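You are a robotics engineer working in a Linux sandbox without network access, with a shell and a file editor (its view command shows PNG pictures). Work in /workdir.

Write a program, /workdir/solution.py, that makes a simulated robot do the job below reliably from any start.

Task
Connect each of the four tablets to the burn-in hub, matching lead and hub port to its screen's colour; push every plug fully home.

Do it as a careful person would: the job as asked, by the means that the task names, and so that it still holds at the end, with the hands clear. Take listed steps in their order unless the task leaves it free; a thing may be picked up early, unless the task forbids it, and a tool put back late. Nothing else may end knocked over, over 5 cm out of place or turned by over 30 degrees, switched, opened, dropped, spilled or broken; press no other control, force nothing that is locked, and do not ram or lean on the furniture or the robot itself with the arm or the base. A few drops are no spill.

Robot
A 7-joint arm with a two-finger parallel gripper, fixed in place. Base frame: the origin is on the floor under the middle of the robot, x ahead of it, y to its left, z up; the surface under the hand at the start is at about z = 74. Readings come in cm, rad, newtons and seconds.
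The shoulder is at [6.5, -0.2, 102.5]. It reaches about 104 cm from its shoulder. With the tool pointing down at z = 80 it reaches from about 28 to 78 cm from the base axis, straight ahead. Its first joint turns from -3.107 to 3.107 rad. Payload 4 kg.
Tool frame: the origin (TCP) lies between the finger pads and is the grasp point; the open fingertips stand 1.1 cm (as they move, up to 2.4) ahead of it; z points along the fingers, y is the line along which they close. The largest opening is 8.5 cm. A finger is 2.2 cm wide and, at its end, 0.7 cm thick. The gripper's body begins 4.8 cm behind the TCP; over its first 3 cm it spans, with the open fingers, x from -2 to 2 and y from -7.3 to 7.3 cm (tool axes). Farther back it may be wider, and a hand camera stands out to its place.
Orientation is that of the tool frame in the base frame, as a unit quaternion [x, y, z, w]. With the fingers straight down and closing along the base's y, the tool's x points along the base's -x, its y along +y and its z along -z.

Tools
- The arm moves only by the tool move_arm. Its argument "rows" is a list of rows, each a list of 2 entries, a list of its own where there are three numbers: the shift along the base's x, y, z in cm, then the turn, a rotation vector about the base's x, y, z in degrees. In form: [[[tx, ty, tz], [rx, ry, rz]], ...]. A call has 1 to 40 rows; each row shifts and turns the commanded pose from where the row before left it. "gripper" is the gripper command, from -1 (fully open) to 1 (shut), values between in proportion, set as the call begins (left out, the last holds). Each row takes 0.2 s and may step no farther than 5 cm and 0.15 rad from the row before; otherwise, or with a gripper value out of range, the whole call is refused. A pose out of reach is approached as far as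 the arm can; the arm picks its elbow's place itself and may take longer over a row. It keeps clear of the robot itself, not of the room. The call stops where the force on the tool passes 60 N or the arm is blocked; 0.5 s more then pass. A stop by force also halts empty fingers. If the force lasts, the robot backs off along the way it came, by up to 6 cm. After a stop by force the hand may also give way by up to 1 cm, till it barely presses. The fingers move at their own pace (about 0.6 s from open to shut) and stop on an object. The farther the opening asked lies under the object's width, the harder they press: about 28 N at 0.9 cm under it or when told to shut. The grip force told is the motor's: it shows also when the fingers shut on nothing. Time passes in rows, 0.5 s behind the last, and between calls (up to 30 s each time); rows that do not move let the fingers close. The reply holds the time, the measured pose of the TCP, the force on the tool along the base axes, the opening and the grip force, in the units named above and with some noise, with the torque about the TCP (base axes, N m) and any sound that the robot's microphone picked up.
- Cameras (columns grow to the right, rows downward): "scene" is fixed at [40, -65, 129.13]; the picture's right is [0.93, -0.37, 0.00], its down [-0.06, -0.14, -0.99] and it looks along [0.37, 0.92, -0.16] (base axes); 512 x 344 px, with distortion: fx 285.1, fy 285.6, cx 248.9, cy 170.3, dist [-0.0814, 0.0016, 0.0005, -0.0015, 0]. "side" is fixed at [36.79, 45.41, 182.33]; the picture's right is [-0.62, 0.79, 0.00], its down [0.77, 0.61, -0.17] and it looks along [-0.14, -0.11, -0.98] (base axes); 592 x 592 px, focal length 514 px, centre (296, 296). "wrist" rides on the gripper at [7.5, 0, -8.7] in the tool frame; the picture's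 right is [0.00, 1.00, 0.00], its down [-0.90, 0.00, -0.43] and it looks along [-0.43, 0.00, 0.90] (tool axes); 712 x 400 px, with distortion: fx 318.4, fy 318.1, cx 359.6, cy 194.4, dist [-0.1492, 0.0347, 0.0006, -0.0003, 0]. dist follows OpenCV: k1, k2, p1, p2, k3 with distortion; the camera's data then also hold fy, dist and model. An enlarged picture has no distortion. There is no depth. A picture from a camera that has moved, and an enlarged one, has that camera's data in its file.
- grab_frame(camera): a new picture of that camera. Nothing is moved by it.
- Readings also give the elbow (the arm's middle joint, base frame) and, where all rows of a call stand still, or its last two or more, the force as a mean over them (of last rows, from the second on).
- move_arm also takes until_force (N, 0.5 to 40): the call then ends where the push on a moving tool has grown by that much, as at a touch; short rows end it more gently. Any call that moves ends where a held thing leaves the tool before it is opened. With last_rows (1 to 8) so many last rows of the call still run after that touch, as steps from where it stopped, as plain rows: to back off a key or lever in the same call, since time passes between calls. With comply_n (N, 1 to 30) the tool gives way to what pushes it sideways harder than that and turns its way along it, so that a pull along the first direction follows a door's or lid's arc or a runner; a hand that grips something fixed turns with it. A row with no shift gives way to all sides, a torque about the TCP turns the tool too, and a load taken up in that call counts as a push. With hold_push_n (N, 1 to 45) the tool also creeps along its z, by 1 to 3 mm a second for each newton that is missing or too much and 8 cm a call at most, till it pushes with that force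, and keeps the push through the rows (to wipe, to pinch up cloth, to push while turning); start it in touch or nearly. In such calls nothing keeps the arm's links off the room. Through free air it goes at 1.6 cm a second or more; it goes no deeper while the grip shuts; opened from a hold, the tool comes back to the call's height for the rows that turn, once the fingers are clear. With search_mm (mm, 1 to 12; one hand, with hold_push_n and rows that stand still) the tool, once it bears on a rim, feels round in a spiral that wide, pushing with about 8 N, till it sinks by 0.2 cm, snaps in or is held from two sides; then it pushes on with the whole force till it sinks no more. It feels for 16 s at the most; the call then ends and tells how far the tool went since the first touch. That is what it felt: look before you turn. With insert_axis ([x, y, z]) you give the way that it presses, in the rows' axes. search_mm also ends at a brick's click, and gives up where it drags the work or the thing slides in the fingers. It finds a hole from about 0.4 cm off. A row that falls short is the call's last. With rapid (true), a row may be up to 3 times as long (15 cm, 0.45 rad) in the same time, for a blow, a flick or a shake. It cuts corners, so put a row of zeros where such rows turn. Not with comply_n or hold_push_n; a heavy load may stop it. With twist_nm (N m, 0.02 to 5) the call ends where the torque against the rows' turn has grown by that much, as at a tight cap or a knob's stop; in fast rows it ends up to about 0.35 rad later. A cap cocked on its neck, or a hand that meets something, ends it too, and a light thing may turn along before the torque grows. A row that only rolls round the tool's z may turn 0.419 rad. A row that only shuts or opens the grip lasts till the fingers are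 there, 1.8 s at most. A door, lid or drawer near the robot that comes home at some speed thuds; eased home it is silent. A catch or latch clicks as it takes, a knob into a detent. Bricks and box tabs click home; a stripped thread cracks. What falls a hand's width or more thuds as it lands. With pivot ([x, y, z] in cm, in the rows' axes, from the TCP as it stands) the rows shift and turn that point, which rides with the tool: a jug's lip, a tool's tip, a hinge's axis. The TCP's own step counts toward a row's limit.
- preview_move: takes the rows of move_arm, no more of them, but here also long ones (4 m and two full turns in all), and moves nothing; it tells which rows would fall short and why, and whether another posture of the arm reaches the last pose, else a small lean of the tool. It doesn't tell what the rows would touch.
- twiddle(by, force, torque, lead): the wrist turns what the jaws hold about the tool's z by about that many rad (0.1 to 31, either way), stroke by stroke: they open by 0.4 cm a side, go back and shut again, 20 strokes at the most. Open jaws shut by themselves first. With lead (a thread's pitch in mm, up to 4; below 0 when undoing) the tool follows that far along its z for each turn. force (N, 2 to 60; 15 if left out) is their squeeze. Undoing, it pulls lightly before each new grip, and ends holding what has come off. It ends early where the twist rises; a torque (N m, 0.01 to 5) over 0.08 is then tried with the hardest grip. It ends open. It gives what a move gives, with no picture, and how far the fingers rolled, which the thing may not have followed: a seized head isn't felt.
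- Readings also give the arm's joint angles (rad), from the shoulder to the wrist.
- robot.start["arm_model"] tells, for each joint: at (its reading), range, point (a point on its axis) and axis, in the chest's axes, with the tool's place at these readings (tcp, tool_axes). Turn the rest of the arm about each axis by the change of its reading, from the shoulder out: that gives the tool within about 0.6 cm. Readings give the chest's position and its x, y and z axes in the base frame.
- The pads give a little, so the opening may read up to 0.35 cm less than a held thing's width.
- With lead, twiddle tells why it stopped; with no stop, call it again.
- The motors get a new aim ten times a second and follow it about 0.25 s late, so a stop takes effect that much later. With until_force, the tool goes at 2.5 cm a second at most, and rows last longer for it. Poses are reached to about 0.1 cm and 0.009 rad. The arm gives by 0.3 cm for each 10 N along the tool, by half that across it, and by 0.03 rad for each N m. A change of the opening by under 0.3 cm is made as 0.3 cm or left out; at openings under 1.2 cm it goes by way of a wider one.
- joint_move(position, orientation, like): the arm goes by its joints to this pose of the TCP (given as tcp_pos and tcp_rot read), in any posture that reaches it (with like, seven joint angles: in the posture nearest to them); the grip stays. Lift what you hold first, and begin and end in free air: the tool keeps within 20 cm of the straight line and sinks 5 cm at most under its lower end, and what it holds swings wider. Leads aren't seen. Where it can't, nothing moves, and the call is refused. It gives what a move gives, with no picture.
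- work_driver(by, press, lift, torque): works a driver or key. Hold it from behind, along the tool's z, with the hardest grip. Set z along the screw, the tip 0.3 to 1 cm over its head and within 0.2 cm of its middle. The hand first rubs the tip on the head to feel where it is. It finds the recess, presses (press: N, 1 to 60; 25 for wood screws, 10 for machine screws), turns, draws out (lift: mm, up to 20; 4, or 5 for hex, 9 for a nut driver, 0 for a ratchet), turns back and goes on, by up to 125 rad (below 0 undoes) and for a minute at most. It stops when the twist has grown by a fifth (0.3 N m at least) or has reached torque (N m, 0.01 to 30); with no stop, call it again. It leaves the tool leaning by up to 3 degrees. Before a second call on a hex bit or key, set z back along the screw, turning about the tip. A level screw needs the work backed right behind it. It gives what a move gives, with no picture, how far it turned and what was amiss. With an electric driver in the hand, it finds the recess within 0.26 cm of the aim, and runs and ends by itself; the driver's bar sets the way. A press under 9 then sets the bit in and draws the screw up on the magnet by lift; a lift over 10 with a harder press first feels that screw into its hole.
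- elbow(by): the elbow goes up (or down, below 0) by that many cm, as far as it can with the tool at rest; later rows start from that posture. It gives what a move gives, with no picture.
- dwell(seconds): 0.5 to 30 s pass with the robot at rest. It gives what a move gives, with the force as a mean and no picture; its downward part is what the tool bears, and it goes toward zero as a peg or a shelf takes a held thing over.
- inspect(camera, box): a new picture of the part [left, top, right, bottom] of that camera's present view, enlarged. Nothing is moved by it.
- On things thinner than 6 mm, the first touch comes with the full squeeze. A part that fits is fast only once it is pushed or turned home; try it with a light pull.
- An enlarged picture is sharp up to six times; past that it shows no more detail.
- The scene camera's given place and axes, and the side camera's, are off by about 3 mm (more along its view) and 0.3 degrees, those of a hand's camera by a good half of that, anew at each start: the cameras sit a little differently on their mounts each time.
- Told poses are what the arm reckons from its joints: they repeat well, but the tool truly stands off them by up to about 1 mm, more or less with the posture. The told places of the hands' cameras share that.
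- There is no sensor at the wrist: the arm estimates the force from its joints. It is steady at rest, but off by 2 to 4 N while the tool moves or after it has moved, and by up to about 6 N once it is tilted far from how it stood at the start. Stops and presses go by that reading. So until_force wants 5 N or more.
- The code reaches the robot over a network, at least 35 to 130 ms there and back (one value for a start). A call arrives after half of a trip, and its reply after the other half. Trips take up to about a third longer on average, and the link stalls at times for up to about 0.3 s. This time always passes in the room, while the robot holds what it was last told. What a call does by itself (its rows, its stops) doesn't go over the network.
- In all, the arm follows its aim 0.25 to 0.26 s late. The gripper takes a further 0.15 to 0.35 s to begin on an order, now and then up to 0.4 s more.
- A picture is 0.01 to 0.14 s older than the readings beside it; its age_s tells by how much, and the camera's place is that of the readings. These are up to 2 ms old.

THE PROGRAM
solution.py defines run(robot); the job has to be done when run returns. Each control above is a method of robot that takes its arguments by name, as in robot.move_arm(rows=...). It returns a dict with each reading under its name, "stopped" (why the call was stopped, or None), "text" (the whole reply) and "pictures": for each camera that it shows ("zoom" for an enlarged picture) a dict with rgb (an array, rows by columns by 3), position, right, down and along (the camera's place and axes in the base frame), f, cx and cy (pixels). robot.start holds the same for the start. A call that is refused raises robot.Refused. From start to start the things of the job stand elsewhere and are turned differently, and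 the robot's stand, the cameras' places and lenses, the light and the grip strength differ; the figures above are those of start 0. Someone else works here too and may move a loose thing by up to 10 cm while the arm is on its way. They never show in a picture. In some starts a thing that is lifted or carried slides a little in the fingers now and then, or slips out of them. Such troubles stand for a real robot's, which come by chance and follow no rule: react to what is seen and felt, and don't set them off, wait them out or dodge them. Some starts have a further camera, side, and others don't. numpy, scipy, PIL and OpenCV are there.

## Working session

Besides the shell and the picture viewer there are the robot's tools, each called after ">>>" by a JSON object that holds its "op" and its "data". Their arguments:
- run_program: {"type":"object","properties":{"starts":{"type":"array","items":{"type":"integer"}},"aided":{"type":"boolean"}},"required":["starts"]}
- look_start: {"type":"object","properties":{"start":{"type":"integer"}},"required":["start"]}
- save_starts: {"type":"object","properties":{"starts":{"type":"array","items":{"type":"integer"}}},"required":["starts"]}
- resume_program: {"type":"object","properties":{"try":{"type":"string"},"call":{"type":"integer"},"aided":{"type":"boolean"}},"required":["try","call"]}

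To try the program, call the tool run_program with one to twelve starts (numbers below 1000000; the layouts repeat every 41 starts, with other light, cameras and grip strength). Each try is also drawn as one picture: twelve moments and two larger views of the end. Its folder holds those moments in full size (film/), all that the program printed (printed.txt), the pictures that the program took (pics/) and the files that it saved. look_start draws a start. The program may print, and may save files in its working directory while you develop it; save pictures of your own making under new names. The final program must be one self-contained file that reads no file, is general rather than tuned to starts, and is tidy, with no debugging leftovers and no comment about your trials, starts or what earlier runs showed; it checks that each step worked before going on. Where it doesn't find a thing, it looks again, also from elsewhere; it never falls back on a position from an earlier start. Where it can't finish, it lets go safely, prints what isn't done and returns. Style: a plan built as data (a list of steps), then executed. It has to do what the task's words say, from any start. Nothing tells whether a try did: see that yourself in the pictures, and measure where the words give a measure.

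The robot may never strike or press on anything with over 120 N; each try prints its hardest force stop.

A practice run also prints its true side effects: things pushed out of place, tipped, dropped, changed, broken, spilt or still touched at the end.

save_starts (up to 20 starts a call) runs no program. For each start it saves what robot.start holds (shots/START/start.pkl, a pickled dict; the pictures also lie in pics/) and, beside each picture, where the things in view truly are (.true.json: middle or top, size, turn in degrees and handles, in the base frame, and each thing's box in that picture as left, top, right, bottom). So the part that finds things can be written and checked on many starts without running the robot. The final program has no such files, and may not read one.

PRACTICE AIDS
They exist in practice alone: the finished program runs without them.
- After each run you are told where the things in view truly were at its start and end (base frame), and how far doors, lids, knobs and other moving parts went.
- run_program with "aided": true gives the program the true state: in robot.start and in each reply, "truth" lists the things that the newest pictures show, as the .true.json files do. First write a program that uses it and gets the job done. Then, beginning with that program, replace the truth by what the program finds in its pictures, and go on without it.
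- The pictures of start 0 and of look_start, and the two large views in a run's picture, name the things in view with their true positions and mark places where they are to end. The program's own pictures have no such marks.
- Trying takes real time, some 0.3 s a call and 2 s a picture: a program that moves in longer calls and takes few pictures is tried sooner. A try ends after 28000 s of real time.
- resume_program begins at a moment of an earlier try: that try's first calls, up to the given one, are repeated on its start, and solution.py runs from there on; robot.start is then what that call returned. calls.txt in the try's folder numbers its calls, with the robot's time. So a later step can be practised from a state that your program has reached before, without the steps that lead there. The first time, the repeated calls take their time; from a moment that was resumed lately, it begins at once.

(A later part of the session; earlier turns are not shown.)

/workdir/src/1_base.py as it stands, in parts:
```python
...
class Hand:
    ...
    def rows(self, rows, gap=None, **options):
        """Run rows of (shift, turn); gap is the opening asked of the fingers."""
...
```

>>> {"op": "run_program", "data": {"starts": [0,23,35,5,7,9,10,11,12,14]}}

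```text
start 0: the program ran to its end; ended at 365 s after 367 calls; force stops 0; side effects: none; picture: runs/013_start0/film.png
truly, at the start (base frame, cm): red lead middle [18.6, 41.7, 74.3]; wide red plug middle [34.4, 43.4, 74.4], turned -58.0 degrees; small red plug middle [25.1, 55.9, 74.4], turned -55.0 degrees; green lead middle [-0.6, 61.0, 74.2]; wide green plug middle [15.0, 63.0, 74.4], turned -53.0 degrees; small green plug middle [5.6, 75.4, 74.4], turned -53.0 degrees; blue lead middle [43.8, 20.1, 74.2]; wide blue plug middle [52.1, 33.5, 74.4], turned -61.0 degrees; small blue plug middle [59.6, 19.8, 74.4], turned -61.0 degrees; yellow lead middle [23.4, 41.2, 74.2]; wide yellow plug middle [32.5, 54.2, 74.4], turned -64.0 degrees; small yellow plug middle [38.9, 39.9, 74.4], turned -64.0 degrees; burn-in hub middle [42.0, 60.5, 77.1], turned -45.0 degrees; blue screen tablet middle [58.5, 52.2, 77.1], turned -45.0 degrees
truly, at the end (base frame, cm): red lead middle [16.1, 59.7, 75.2]; wide red plug middle [33.4, 59.5, 77.1], turned -45.0 degrees; small red plug middle [13.6, 79.3, 77.1], turned -43.0 degrees; green lead middle [20.2, 55.4, 75.4]; wide green plug middle [38.5, 54.4, 77.1], turned -46.0 degrees; small green plug middle [24.9, 68.0, 77.1], turned -45.0 degrees; blue lead middle [36.1, 39.2, 75.5]; wide blue plug middle [36.0, 56.9, 77.1], turned -45.0 degrees; small blue plug middle [49.6, 43.3, 77.1], turned -45.0 degrees; yellow lead middle [41.6, 34.1, 75.2]; wide yellow plug middle [41.0, 51.9, 77.1], turned -45.0 degrees; small yellow plug middle [61.0, 32.0, 77.1], turned -45.0 degrees; burn-in hub middle [42.1, 60.5, 77.1], turned -45.0 degrees
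All eight plugs are home.

start 23: the program ran to its end; ended at 504 s after 462 calls; force stops 0; side effects: none; picture: runs/013_start23/film.png
truly, at the start (base frame, cm): red lead middle [16.6, 40.0, 74.2]; wide red plug middle [32.1, 42.4, 74.4], turned -45.0 degrees; small red plug middle [22.4, 54.6, 74.4], turned -51.0 degrees; green lead middle [8.3, 55.1, 74.2]; wide green plug middle [18.5, 67.1, 74.4], turned -10.0 degrees; small green plug middle [3.1, 69.9, 74.4], turned -10.0 degrees; blue lead middle [39.8, 16.9, 74.2]; wide blue plug middle [47.0, 30.9, 74.4], turned -57.0 degrees; small blue plug middle [55.5, 17.8, 74.4], turned -57.0 degrees; yellow lead middle [30.6, 34.1, 74.3]; wide yellow plug middle [31.5, 49.4, 74.4], turned -34.0 degrees; small yellow plug middle [45.0, 41.5, 74.4], turned -36.0 degrees; burn-in hub middle [42.0, 60.5, 77.1], turned -45.0 degrees
truly, at the end (base frame, cm): red lead middle [17.5, 59.5, 75.2]; wide red plug middle [33.4, 59.5, 77.1], turned -45.0 degrees; small red plug middle [13.6, 79.3, 77.1], turned -44.0 degrees; green lead middle [20.5, 54.3, 75.3]; wide green plug middle [38.5, 54.4, 77.1], turned -45.0 degrees; small green plug middle [24.9, 68.1, 77.1], turned -45.0 degrees; blue lead middle [37.1, 38.5, 75.5]; wide blue plug middle [36.0, 56.9, 77.1], turned -45.0 degrees; small blue plug middle [49.6, 43.3, 77.1], turned -45.0 degrees; yellow lead middle [41.5, 34.3, 75.2]; wide yellow plug middle [41.0, 51.9, 77.1], turned -45.0 degrees; small yellow plug middle [61.0, 32.0, 77.1], turned -45.0 degrees; burn-in hub middle [42.1, 60.5, 77.1], turned -45.0 degrees
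All eight plugs are home.

start 35: the program ran to its end; ended at 602 s after 510 calls; force stops 0; side effects: none; picture: runs/013_start35/film.png
truly, at the start (base frame, cm): red lead middle [12.2, 48.0, 74.3]; wide red plug middle [28.2, 46.3, 74.5], turned -68.0 degrees; small red plug middle [21.4, 60.2, 74.4], turned -66.0 degrees; green lead middle [1.3, 56.7, 74.3]; wide green plug middle [11.9, 67.4, 74.4], turned -10.0 degrees; small green plug middle [-3.0, 72.6, 74.4], turned -13.0 degrees; blue lead middle [40.6, 17.8, 74.2]; wide blue plug middle [45.0, 33.0, 74.4], turned -46.0 degrees; small blue plug middle [55.8, 21.8, 74.4], turned -46.0 degrees; yellow lead middle [28.7, 39.3, 74.2]; wide yellow plug middle [31.8, 54.6, 74.4], turned -45.0 degrees; small yellow plug middle [43.6, 44.6, 74.4], turned -41.0 degrees; burn-in hub middle [42.0, 60.5, 77.1], turned -45.0 degrees
truly, at the end (base frame, cm): red lead middle [17.2, 59.8, 75.1]; wide red plug middle [33.4, 59.5, 77.1], turned -44.0 degrees; small red plug middle [13.6, 79.3, 77.1], turned -44.0 degrees; green lead middle [26.9, 53.3, 75.3]; wide green plug middle [38.5, 54.4, 77.1], turned -45.0 degrees; small green plug middle [24.9, 68.0, 77.1], turned -45.0 degrees; blue lead middle [36.8, 38.6, 75.3]; wide blue plug middle [36.0, 56.9, 77.1], turned -45.0 degrees; small blue plug middle [49.6, 43.3, 77.1], turned -45.0 degrees; yellow lead middle [41.3, 34.8, 75.2]; wide yellow plug middle [41.1, 51.8, 77.1], turned -45.0 degrees; small yellow plug middle [61.0, 32.0, 77.1], turned -45.0 degrees; burn-in hub middle [42.1, 60.5, 77.1], turned -45.0 degrees
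Could not connect the wide green plug: the plug could not be laid clear for a grip.
All eight plugs are home.

start 5: the program ran to its end; ended at 353 s after 368 calls; force stops 0; side effects: none; picture: runs/013_start5/film.png
truly, at the start (base frame, cm): red lead middle [24.5, 46.0, 74.2]; wide red plug middle [39.8, 49.5, 74.4], turned -47.0 degrees; small red plug middle [29.4, 61.1, 74.4], turned -47.0 degrees; green lead middle [11.9, 56.5, 74.2]; wide green plug middle [23.9, 66.9, 74.4], turned -19.0 degrees; small green plug middle [9.1, 71.8, 74.4], turned -19.0 degrees; blue lead middle [58.4, 11.1, 74.2]; wide blue plug middle [58.1, 26.8, 74.4], turned -29.0 degrees; small blue plug middle [71.8, 19.3, 74.4], turned -29.0 degrees; yellow lead middle [26.7, 34.1, 74.2]; wide yellow plug middle [30.8, 49.3, 74.4], turned -45.0 degrees; small yellow plug middle [41.9, 38.3, 74.4], turned -45.0 degrees
truly, at the end (base frame, cm): red lead middle [26.2, 56.4, 75.2]; wide red plug middle [44.0, 56.0, 77.1], turned -46.0 degrees; small red plug middle [24.2, 75.8, 77.1], turned -43.0 degrees; green lead middle [31.2, 51.2, 75.5]; wide green plug middle [49.1, 50.9, 77.1], turned -45.0 degrees; small green plug middle [35.5, 64.5, 77.1], turned -45.0 degrees; blue lead middle [46.8, 35.6, 75.4]; wide blue plug middle [46.6, 53.4, 77.1], turned -45.0 degrees; small blue plug middle [60.3, 39.7, 77.1], turned -45.0 degrees; yellow lead middle [52.2, 30.6, 75.2]; wide yellow plug middle [51.7, 48.3, 77.1], turned -45.0 degrees; small yellow plug middle [71.5, 28.5, 77.1], turned -45.0 degrees; burn-in hub middle [52.7, 57.0, 77.1], turned -45.0 degrees
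All eight plugs are home.

start 7: the program ran to its end; ended at 419 s after 421 calls; force stops 0; side effects: none; picture: runs/013_start7/film.png
truly, at the start (base frame, cm): red lead middle [27.7, 30.5, 74.3]; wide red plug middle [40.1, 40.9, 74.4], turned -24.0 degrees; small red plug middle [25.2, 45.6, 74.4], turned -19.0 degrees; green lead middle [-1.0, 68.1, 74.2]; wide green plug middle [14.7, 66.5, 74.4], turned -66.0 degrees; small green plug middle [8.4, 80.8, 74.4], turned -66.0 degrees; blue lead middle [39.8, 11.9, 74.0]; wide blue plug middle [35.5, 27.1, 74.5], turned -14.0 degrees; small blue plug middle [50.7, 23.2, 74.4], turned -15.0 degrees; yellow lead middle [29.5, 29.8, 74.2]; wide yellow plug middle [33.2, 45.1, 74.4], turned -43.0 degrees; small yellow plug middle [44.5, 34.4, 74.4], turned -43.0 degrees; burn-in hub middle [45.6, 56.9, 77.1], turned -45.0 degrees
truly, at the end (base frame, cm): red lead middle [19.2, 56.4, 75.2]; wide red plug middle [37.0, 56.0, 77.1], turned -45.0 degrees; small red plug middle [17.1, 75.8, 77.1], turned -45.0 degrees; green lead middle [24.1, 51.3, 75.5]; wide green plug middle [42.0, 50.9, 77.1], turned -45.0 degrees; small green plug middle [28.4, 64.5, 77.1], turned -45.0 degrees; blue lead middle [36.4, 37.6, 75.1]; wide blue plug middle [39.5, 53.4, 77.1], turned -44.0 degrees; small blue plug middle [53.2, 39.8, 77.1], turned -45.0 degrees; yellow lead middle [45.8, 29.7, 75.3]; wide yellow plug middle [44.6, 48.3, 77.1], turned -45.0 degrees; small yellow plug middle [64.5, 28.4, 77.1], turned -46.0 degrees; burn-in hub middle [45.6, 57.0, 77.1], turned -45.0 degrees
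All eight plugs are home.

start 9: the program ran to its end; ended at 394 s after 371 calls; force stops 0; side effects: none; picture: runs/013_start9/film.png
truly, at the start (base frame, cm): red lead middle [34.0, 2.2, 74.2]; wide red plug middle [49.5, -0.8, 74.4], turned -71.0 degrees; small red plug middle [44.5, 13.9, 74.4], turned -71.0 degrees; green lead middle [34.2, 20.3, 74.2]; wide green plug middle [49.9, 20.8, 74.4], turned -58.0 degrees; small green plug middle [41.7, 34.1, 74.4], turned -58.0 degrees; blue lead middle [28.5, -26.8, 74.2]; wide blue plug middle [44.2, -27.8, 74.4], turned -123.0 degrees; small blue plug middle [35.7, -40.9, 74.4], turned -123.0 degrees; yellow lead middle [37.5, -22.8, 74.2]; wide yellow plug middle [51.2, -15.0, 74.4], turned -90.0 degrees; small yellow plug middle [51.2, -30.6, 74.4], turned -90.0 degrees; red screen tablet middle [68.3, 26.5, 77.1], turned -90.0 degrees; green screen tablet middle [68.3, 10.5, 77.1], turned -90.0 degrees
truly, at the end (base frame, cm): red lead middle [43.5, 11.3, 75.2]; wide red plug middle [55.7, -1.6, 77.1], turned -90.0 degrees; small red plug middle [55.7, 26.5, 77.1], turned -90.0 degrees; green lead middle [43.3, 4.3, 75.5]; wide green plug middle [55.7, -8.8, 77.1], turned -90.0 degrees; small green plug middle [55.7, 10.5, 77.1], turned -90.0 degrees; blue lead middle [42.4, -14.3, 75.2]; wide blue plug middle [55.7, -5.2, 77.1], turned -90.0 degrees; small blue plug middle [55.7, -24.5, 77.1], turned -91.0 degrees; yellow lead middle [43.4, -26.2, 75.2]; wide yellow plug middle [55.7, -12.4, 77.1], turned -90.0 degrees; small yellow plug middle [55.7, -40.5, 77.1], turned -90.0 degrees; burn-in hub middle [62.5, -7.0, 77.1], turned -90.0 degrees
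All eight plugs are home.

start 10: the program ran to its end; ended at 395 s after 402 calls; force stops 0; side effects: none; picture: runs/013_start10/film.png
truly, at the start (base frame, cm): red lead middle [34.6, 36.0, 74.3]; wide red plug middle [45.8, 47.0, 74.4], turned -17.0 degrees; small red plug middle [30.8, 51.3, 74.4], turned -16.0 degrees; green lead middle [11.7, 48.5, 74.1]; wide green plug middle [26.9, 52.8, 74.4], turned -44.0 degrees; small green plug middle [15.8, 63.7, 74.4], turned -44.0 degrees; blue lead middle [47.1, 26.0, 74.3]; wide blue plug middle [46.7, 41.6, 74.4], turned -27.0 degrees; small blue plug middle [60.5, 34.4, 74.4], turned -27.0 degrees; yellow lead middle [38.6, 32.2, 74.2]; wide yellow plug middle [39.1, 48.1, 74.4], turned -32.0 degrees; small yellow plug middle [52.3, 39.7, 74.4], turned -32.0 degrees
truly, at the end (base frame, cm): red lead middle [26.0, 59.2, 75.3]; wide red plug middle [40.5, 59.5, 77.1], turned -45.0 degrees; small red plug middle [20.7, 79.3, 77.1], turned -43.0 degrees; green lead middle [28.2, 53.2, 75.3]; wide green plug middle [45.6, 54.4, 77.1], turned -45.0 degrees; small green plug middle [31.9, 68.1, 77.1], turned -45.0 degrees; blue lead middle [40.7, 40.4, 75.1]; wide blue plug middle [43.0, 56.9, 77.1], turned -45.0 degrees; small blue plug middle [56.7, 43.3, 77.1], turned -45.0 degrees; yellow lead middle [49.3, 33.3, 75.3]; wide yellow plug middle [48.1, 51.9, 77.1], turned -45.0 degrees; small yellow plug middle [68.0, 32.0, 77.1], turned -46.0 degrees; burn-in hub middle [49.2, 60.5, 77.1], turned -45.0 degrees
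All eight plugs are home.

start 11: the program ran to its end; ended at 376 s after 366 calls; force stops 0; side effects: none; picture: runs/013_start11/film.png
truly, at the start (base frame, cm): red lead middle [22.3, 38.2, 74.3]; wide red plug middle [35.9, 44.6, 74.4], turned -35.0 degrees; small red plug middle [24.0, 54.3, 74.4], turned -34.0 degrees; green lead middle [8.3, 54.2, 74.2]; wide green plug middle [23.3, 59.1, 74.4], turned -42.0 degrees; small green plug middle [11.7, 69.5, 74.4], turned -42.0 degrees; blue lead middle [37.8, 23.6, 74.2]; wide blue plug middle [49.2, 34.4, 74.4], turned -77.0 degrees; small blue plug middle [52.9, 19.3, 74.4], turned -77.0 degrees; yellow lead middle [32.8, 26.3, 74.4]; wide yellow plug middle [40.0, 39.8, 74.4], turned -57.0 degrees; small yellow plug middle [48.8, 27.2, 74.4], turned -61.0 degrees
truly, at the end (base frame, cm): red lead middle [26.8, 52.4, 75.2]; wide red plug middle [40.5, 52.4, 77.1], turned -44.0 degrees; small red plug middle [20.6, 72.3, 77.1], turned -44.0 degrees; green lead middle [27.6, 47.3, 75.2]; wide green plug middle [45.6, 47.3, 77.1], turned -45.0 degrees; small green plug middle [31.9, 61.0, 77.1], turned -45.0 degrees; blue lead middle [40.7, 33.4, 75.1]; wide blue plug middle [43.0, 49.8, 77.1], turned -45.0 degrees; small blue plug middle [56.7, 36.2, 77.1], turned -45.0 degrees; yellow lead middle [48.6, 33.5, 75.8]; wide yellow plug middle [48.1, 44.8, 77.1], turned -45.0 degrees; small yellow plug middle [68.0, 24.9, 77.1], turned -46.0 degrees; burn-in hub middle [49.2, 53.4, 77.1], turned -45.0 degrees
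All eight plugs are home.

start 12: the program ran to its end; ended at 505 s after 489 calls; force stops 0; side effects: none; picture: runs/013_start12/film.png
truly, at the start (base frame, cm): red lead middle [27.7, 29.1, 74.3]; wide red plug middle [43.2, 33.1, 74.4], turned -56.0 degrees; small red plug middle [32.1, 44.0, 74.4], turned -45.0 degrees; green lead middle [0.0, 53.8, 74.2]; wide green plug middle [15.7, 55.5, 74.4], turned -54.0 degrees; small green plug middle [6.5, 68.1, 74.4], turned -54.0 degrees; blue lead middle [48.0, 0.8, 74.2]; wide blue plug middle [47.8, 16.5, 74.4], turned -29.0 degrees; small blue plug middle [61.5, 8.9, 74.4], turned -29.0 degrees; yellow lead middle [29.1, 28.9, 74.2]; wide yellow plug middle [38.0, 42.0, 74.4], turned -64.0 degrees; small yellow plug middle [44.7, 27.9, 74.4], turned -63.0 degrees; blue screen tablet middle [62.1, 41.6, 77.1], turned -45.0 degrees; burn-in hub middle [45.6, 49.9, 77.1], turned -45.0 degrees; yellow screen tablet middle [73.4, 30.3, 77.1], turned -45.0 degrees
truly, at the end (base frame, cm): red lead middle [18.3, 50.2, 75.5]; wide red plug middle [36.8, 48.9, 77.1], turned -46.0 degrees; small red plug middle [17.1, 68.7, 77.1], turned -45.0 degrees; green lead middle [24.9, 42.1, 75.1]; wide green plug middle [41.8, 43.7, 77.1], turned -46.0 degrees; small green plug middle [28.4, 57.5, 77.1], turned -45.0 degrees; blue lead middle [36.7, 30.2, 75.3]; wide blue plug middle [39.3, 46.3, 77.1], turned -46.0 degrees; small blue plug middle [53.2, 32.7, 77.1], turned -45.0 degrees; yellow lead middle [45.7, 22.5, 75.2]; wide yellow plug middle [44.4, 41.1, 77.1], turned -45.0 degrees; small yellow plug middle [64.5, 21.4, 77.1], turned -45.0 degrees; burn-in hub middle [45.5,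 49.8, 77.1], turned -46.0 degrees
Could not connect the small red plug: the arm fell short of its aim (out of reach).
Could not check the wide red plug: the plug is not in its port.
All eight plugs are home.

start 14: the program ran to its end; ended at 379 s after 383 calls; force stops 0; side effects: none; picture: runs/013_start14/film.png
truly, at the start (base frame, cm): red lead middle [26.0, 36.9, 74.3]; wide red plug middle [40.6, 42.9, 74.4], turned -38.0 degrees; small red plug middle [28.3, 52.5, 74.4], turned -38.0 degrees; green lead middle [3.8, 52.5, 74.2]; wide green plug middle [19.5, 53.4, 74.4], turned -57.0 degrees; small green plug middle [11.0, 66.4, 74.4], turned -57.0 degrees; blue lead middle [49.4, 16.4, 74.2]; wide blue plug middle [57.8, 29.7, 74.4], turned -62.0 degrees; small blue plug middle [65.1, 15.9, 74.4], turned -62.0 degrees; yellow lead middle [33.3, 35.0, 74.2]; wide yellow plug middle [37.2, 50.2, 74.4], turned -44.0 degrees; small yellow plug middle [48.4, 39.4, 74.4], turned -44.0 degrees
truly, at the end (base frame, cm): red lead middle [22.5, 55.8, 75.2]; wide red plug middle [37.0, 55.9, 77.1], turned -45.0 degrees; small red plug middle [17.1, 75.8, 77.1], turned -44.0 degrees; green lead middle [24.5, 49.8, 75.2]; wide green plug middle [42.0, 50.9, 77.1], turned -45.0 degrees; small green plug middle [28.4, 64.5, 77.1], turned -45.0 degrees; blue lead middle [39.5, 35.7, 75.5]; wide blue plug middle [39.5, 53.4, 77.1], turned -45.0 degrees; small blue plug middle [53.2, 39.7, 77.1], turned -45.0 degrees; yellow lead middle [45.2, 30.6, 75.2]; wide yellow plug middle [44.6, 48.3, 77.1], turned -44.0 degrees; small yellow plug middle [64.5, 28.4, 77.1], turned -45.0 degrees; burn-in hub middle [45.6, 57.0, 77.1],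 turned -45.0 degrees
All eight plugs are home.
```

```bash
cd /workdir; for s in 12 35 23; do echo "=== $s"; grep -E "HIGH|DRAW|LAY|TROUBLE|stopped|^\[[^]]*\] plug|== conn|plan|heard" runs/013_start$s/log.txt | grep -v "force on the tool changed\|heard : snap" | cut -c1-170 | sed 's/edge False //; s/covered False//'; done
```

```text
=== 12
[ 41    46] plan [('yellow', 'wide', 6), ('red', 'wide', 10), ('red', 'small', 10), ('yellow', 'small', 18), ('green', 'wide', 27), ('blue', 'wide', 30), ('green', 'small
[ 41    46] == connect the wide yellow plug 0
[ 52    59] plug [37.644 41.819 74.451] out 5.4 left -0.1 head -19 pitch -0.0 direct True  2.8
[ 80    86] == connect the wide red plug 0
[ 91    95] plug [42.912 32.924 74.612] out 7.9 left -10.1 head -11 pitch -0.0 direct True  2.8
[119   124] == connect the small red plug 0
[129   132] plug [31.807 43.88  74.565] out 8.1 left 5.5 head -11 pitch -0.0 direct True  None
[129   132] HIGH 2.4485979129515085
[133   139] LAY 9.5 10.9 0.5073726683517066
[134   141] TROUBLE the arm fell short of its aim (out of reach)
[134   141] LAY 8.6 11.9 0.5044988319480979
[135   143]     heard : pop
[138   148] == connect the small yellow plug 0
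[148   156] plug [44.461 27.752 74.243] out 10.4 left -14.9 head -17 pitch -0.0 direct True  2.5
[175   184] == connect the wide green plug 0
[186   194] plug [15.421 55.289 74.665] out 11.7 left 25.1 head -9 pitch -0.0 direct True  2.8
[214   223] == connect the wide blue plug 0
[227   235] plug [47.745 16.145 74.551] out 16.3 left -25.4 head 17 pitch -0.0 direct True  None
[227   235] HIGH 2.7987141198718986
[231   243] LAY 10.5 -22.7 0.6121934362369927
[246   259] plug [50.004 22.173 74.601] out 10.4 left -22.7 head 2 pitch -0.0 direct True  2.8
[274   288] == connect the small green plug 0
[284   296] plug [ 7.942 65.822 74.592] out 9.5 left 37.9 head 62 pitch -0.0 direct True  2.5
[310   324] == connect the small blue plug 0
[322   336] plug [59.535 10.461 74.423] out 11.9 left -37.8 head -64 pitch -0.0 direct True  2.4
[348   363] == connect the small red plug 1
[359   372] plug [25.183 48.337 74.573] out 9.6 left 13.3 head 1 pitch -0.0 direct True  2.4
[405   418] TROUBLE the plug is not in its port
[407   421] == connect the wide red plug 1
[417   429] plug [32.466 50.322 74.485] out 3.1 left 9.6 head -30 pitch -0.0 direct True  None
[417   429] HIGH None
[419   432] DRAW from [-3.301  0.189  2.043] by [-3.993  0.229  0.25 ]
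[436   454] plug [28.683 49.337 74.601] out 6.4 left 11.6 head -35 pitch -0.0 direct True  2.8
=== 35
[ 41    43] plan [('yellow', 'wide', 7), ('yellow', 'small', 14), ('red', 'wide', 14), ('red', 'small', 17), ('blue', 'wide', 25), ('green', 'wide', 28), ('blue', 'small'
[ 41    43] == connect the wide yellow plug 0
[ 52    57] plug [31.427 54.129 74.427] out 5.9 left 2.9 head 0 pitch -0.0 direct True  2.8
[ 80    86] == connect the small yellow plug 0
[ 90    95] plug [43.324 44.25  74.244] out 4.5 left -12.5 head 4 pitch -0.0 direct True  2.4
[116   123] == connect the wide red plug 0
[127   132] plug [33.748 41.633 74.676] out 13.1 left -7.6 head -34 pitch -0.0 direct True  None
[127   132] HIGH 2.7858671818426144
[131   140] LAY 8.5 -12.1 0.544186417891467
[146   157] plug [40.088 41.672 74.688] out 8.6 left -12.0 head -22 pitch -0.0 direct True  2.8
[173   186] == connect the small red plug 0
[183   194] plug [20.994 61.311 74.487] out 8.3 left 15.4 head -15 pitch 0.4 direct True  2.5
[209   222] == connect the wide blue plug 0
[220   232] plug [44.643 32.581 74.595] out 11.8 left -21.7 head -1 pitch -0.0 direct True  2.8
[247   262] == connect the wide green plug 0
[258   271] plug [12.5   77.149 74.663] out 3.1 left 32.6 head 8 pitch 0.3 direct True covered True None
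[260   276] DRAW from [-15.748   8.372   1.863] by [-8.83   4.694  0.25 ]
[278   302] plug [12.521 77.147 74.689] out 3.1 left 32.6 head 8 pitch 0.3 direct True covered True None
[280   306] DRAW from [-18.606  -6.598   1.837] by [ -0.33  -10.995   0.25 ]
[302   338] plug [10.113 71.213 74.67 ] out 9.0 left 30.1 head 47 pitch 0.1 direct True covered True None
[304   343] DRAW from [-13.302  13.244   1.856] by [2.004 4.581 0.25 ]
[324   371] plug [ 9.899 71.283 74.671] out 9.1 left 30.3 head 44 pitch 0.1 direct True covered True None
[326   376] DRAW from [-19.989  -2.515   1.855] by [ -8.303 -13.677   0.25 ]
[344   404] plug [11.323 56.46  74.679] out 18.6 left 18.7 head 109 pitch -0.0 direct True  None
[346   407] DRAW from [-5.831  0.066  1.847] by [-6.653 -4.443  0.25 ]
[353   423] TROUBLE the plug could not be laid clear for a grip
[355   426] == connect the small blue plug 0
[365   437] plug [55.572 22.12  74.395] out 11.4 left -36.8 head -47 pitch -0.0 direct True  2.5
[391   465] == connect the small green plug 0
[402   476] plug [ 3.149 52.843 74.622] out 26.9 left 22.0 head 87 pitch -0.0 direct True  2.4
[428   505] == connect the wide green plug 1
[438   516] plug [18.456 55.668 74.622] out 14.1 left 13.2 head 123 pitch -0.0 direct True  None
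[440   518] DRAW from [-3.214  0.004  1.904] by [-2.49  -3.131  0.25 ]
[457   546] plug [21.169 57.292 74.641] out 11.0 left 12.4 head 140 pitch -0.0 direct True  2.8
=== 23
[ 41    43] plan [('yellow', 'wide', 10), ('red', 'wide', 16), ('red', 'small', 16), ('yellow', 'small', 17), ('green', 'wide', 22), ('blue', 'wide', 27), ('green', 'smal
[ 41    43] == connect the wide yellow plug 0
[ 52    56] plug [31.101 49.032 74.363] out 9.7 left -0.5 head 11 pitch -0.0 direct True  2.8
[ 79    84] == connect the wide red plug 0
[ 91    93] plug [31.697 42.037 74.567] out 14.3 left -5.9 head 0 pitch -0.0 direct True  None
[ 91    93] HIGH 2.8880162526377378
[ 95   101] LAY 14.3 0.4 0.5287796927883335
[110   116] plug [27.345 46.385 74.556] out 14.3 left 0.3 head 5 pitch -0.0 direct True  None
[112   120] DRAW from [-11.03   -0.901   1.87 ] by [ -3.708 -12.46    0.25 ]
[133   150] plug [25.085 37.263 74.644] out 22.3 left -4.5 head 63 pitch -0.0 direct True  None
[135   153] DRAW from [-10.878   0.348   1.783] by [ -4.312 -10.12    0.25 ]
[153   180] plug [30.857 33.054 74.641] out 21.3 left -11.6 head 97 pitch -0.0 direct True  2.8
[180   210] == connect the small red plug 0
[190   218] plug [21.416 45.492 74.464] out 19.1 left 3.9 head 22 pitch -0.0 direct False  2.4
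[194   226] LAY 13.4 6.1 0.22055172818352275
[208   241] plug [23.882 51.258 74.47 ] out 13.2 left 6.2 head 1 pitch -0.0 direct False  2.4
[212   248] LAY 9.5 10.9 0.23778214023163002
[226   263] plug [23.012 57.307 74.434] out 9.5 left 11.0 head 1 pitch 0.4 direct True  2.5
[253   292] == connect the small yellow plug 0
[263   301] plug [44.817 41.389 74.165] out 5.5 left -15.7 head 7 pitch -0.0 direct True  2.4
[289   330] == connect the wide green plug 0
[300   340] plug [18.3   66.69  74.627] out 6.2 left 21.0 head 35 pitch -0.0 direct True  2.8
[327   370] == connect the wide blue plug 0
[338   379] plug [46.557 30.678 74.6  ] out 11.9 left -24.4 head -13 pitch -0.0 direct True  2.8
[365   408] == connect the small green plug 0
[375   417] plug [ 3.048 69.63  74.471] out 14.8 left 33.9 head 45 pitch -0.0 direct True  2.5
[401   444] == connect the small blue plug 0
[411   454] plug [55.041 18.412 74.377] out 14.7 left -39.1 head -64 pitch -0.0 direct True  2.4
```

```bash
cd /workdir && sed -n '/129   132\] plug/,/138   148/p' runs/013_start12/log.txt | cut -c1-200; sed -n 128,140p runs/013_start12/calls.txt; ls runs/013_start12/*.png | tr '\n' ' ' | sed 's/runs.013_start12.//g'; python - <<'E'
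import cv2,numpy as np
d='/workdir/runs/013_start12/'
a=cv2.imread(d+'chart_126.png'); b=cv2.imread(d+'chart_145.png'); h=cv2.imread(d+'hover_129.png')
print(a.shape,h.shape)
W=1068
def pad(x): return cv2.copyMakeBorder(x,0,0,0,W-x.shape[1],0)
cv2.imwrite('/workdir/tmp/a.png',np.vstack([pad(a),pad(h),pad(b)]))
E
```

```text
[129   132] plug [31.807 43.88  74.565] out 8.1 left 5.5 head -11 edge False pitch -0.0 direct True covered False None
[129   132] HIGH 2.4485979129515085
[132   138]   grip gap 1.24 [0.003 0.04  0.072] [-0.3 -0.6 -0.4]
[133   139] LAY 9.5 10.9 0.5073726683517066
[134   141] TROUBLE the arm fell short of its aim (out of reach)
[134   141] LAY 8.6 11.9 0.5044988319480979
[135   143]     heard : pop
[138   148] == connect the small yellow plug 0
128 131.9 s move_arm
129 131.9 s inspect
130 133.7 s move_arm
131 135.8 s move_arm
132 137.6 s move_arm
133 139.2 s move_arm
134 141.2 s move_arm
135 143.0 s move_arm
136 144.4 s move_arm
137 146.2 s move_arm
138 147.7 s move_arm
139 150.3 s move_arm
140 150.4 s inspect
chart_023.png chart_033.png chart_048.png chart_087.png chart_126.png chart_145.png chart_182.png chart_223.png chart_242.png chart_281.png chart_319.png chart_355.png chart_414.png chart_433.png film.png hover_052.png hover_091.png hover_129.png hover_148.png hover_186.png hover_227.png hover_246.png hover_284.png hover_322.png hover_359.png hover_417.png hover_436.png pinch_419.png (401, 1067, 3) (398, 712, 3)
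```

View /workdir/tmp/a.png

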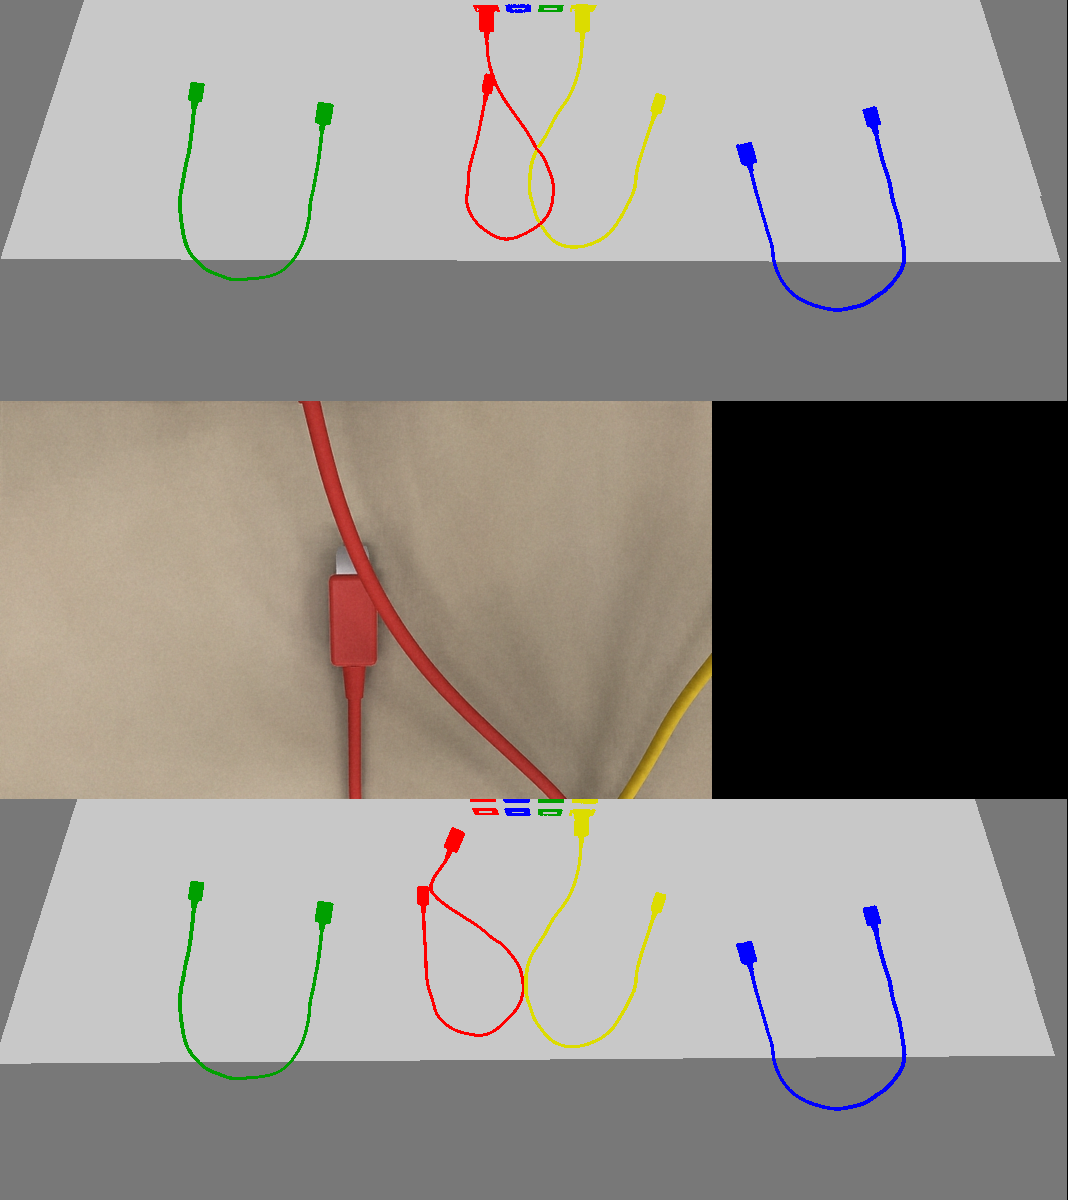

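```bash
cd /workdir && cat > tools/charts.py <<'E'
import sys,cv2,glob,numpy as np
# charts.py run first last : chart + hover side by side for each hover in the call range
d=sys.argv[1]; lo,hi=int(sys.argv[2]),int(sys.argv[3])
num=lambda f:int(f[-7:-4])
charts=sorted(glob.glob(d+'/chart_*.png')); rows=[]
for h in sorted(glob.glob(d+'/hover_*.png')):
    if lo<=num(h)<=hi:
        c=[c for c in charts if num(c)<num(h)][-1]
        a=cv2.imread(c)[:330,150:920]; b=cv2.imread(h); b=cv2.resize(b,None,fx=330/b.shape[0],fy=330/b.shape[0])[:330,100:490]
        cv2.putText(a,h[-7:-4],(5,20),0,0.6,(0,0,0),2); rows.append(np.hstack([a,b]))
cv2.imwrite('/workdir/tmp/a.png',np.vstack(rows))
E
python tools/charts.py runs/013_start35 250 350
```

```text
(no output)
```

View /workdir/tmp/a.png

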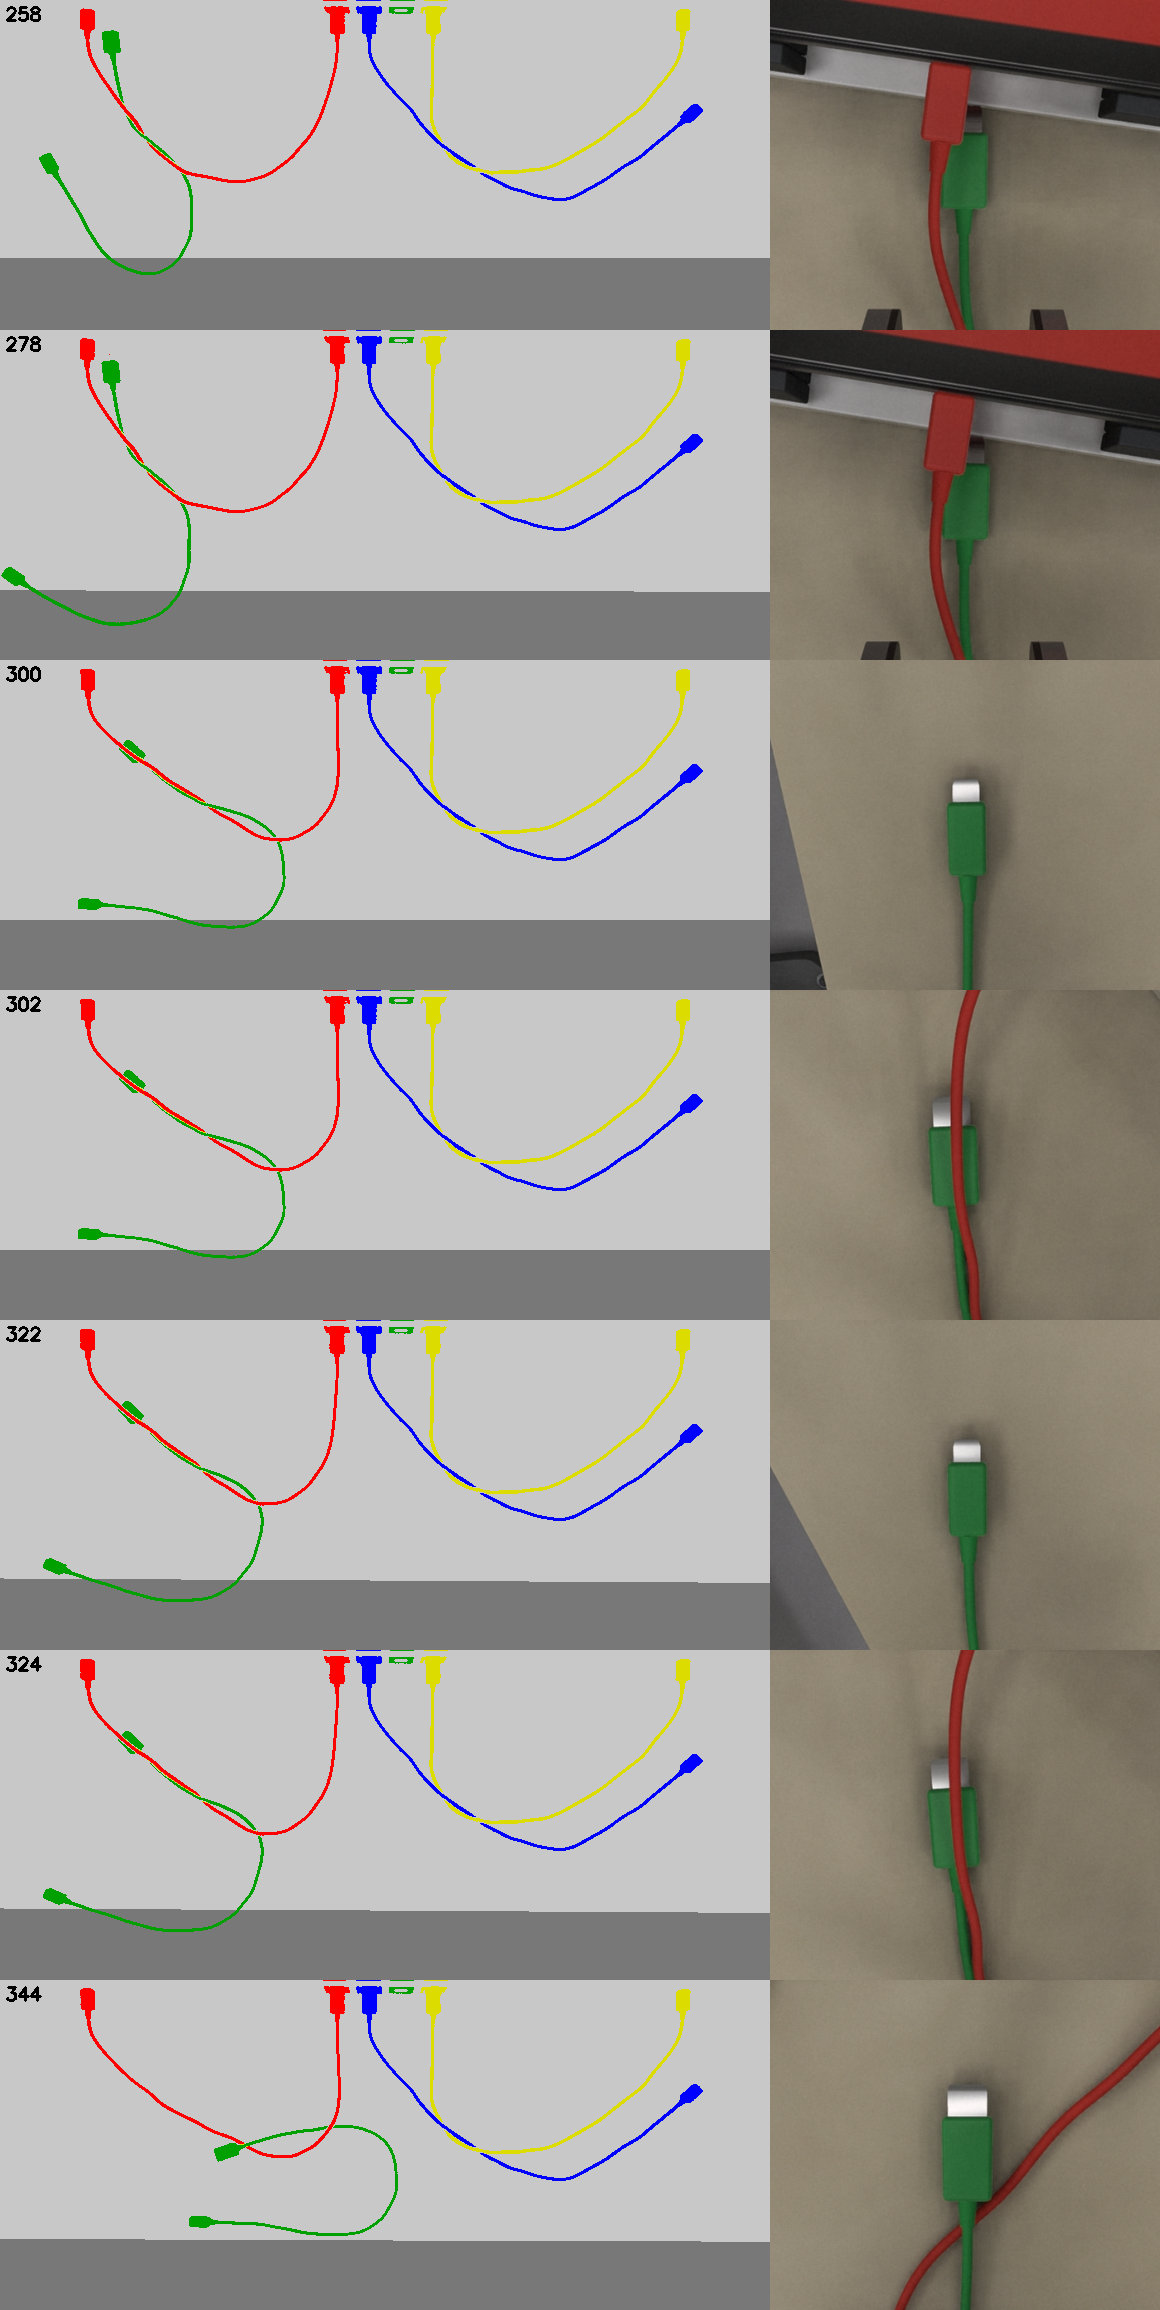

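```bash
cd /workdir && python - <<'E'
import cv2,glob,numpy as np
ims=[]
for d,lo,hi in (('013_start35',40,220),('013_start23',80,190)):
  for f in sorted(glob.glob(f'/workdir/runs/{d}/chart_*.png')):
    if lo<int(f[-7:-4])<hi:
        a=cv2.imread(f)[:330,150:920].copy(); cv2.putText(a,d[-2:]+' '+f[-7:-4],(5,320),0,0.7,(0,0,0),2); ims.append(a)
while len(ims)%2: ims.append(ims[0]*0)
cv2.imwrite('/workdir/tmp/a.png',np.vstack([np.hstack(ims[i:i+2]) for i in range(0,len(ims),2)]))
E
```

```text
(no output)
```

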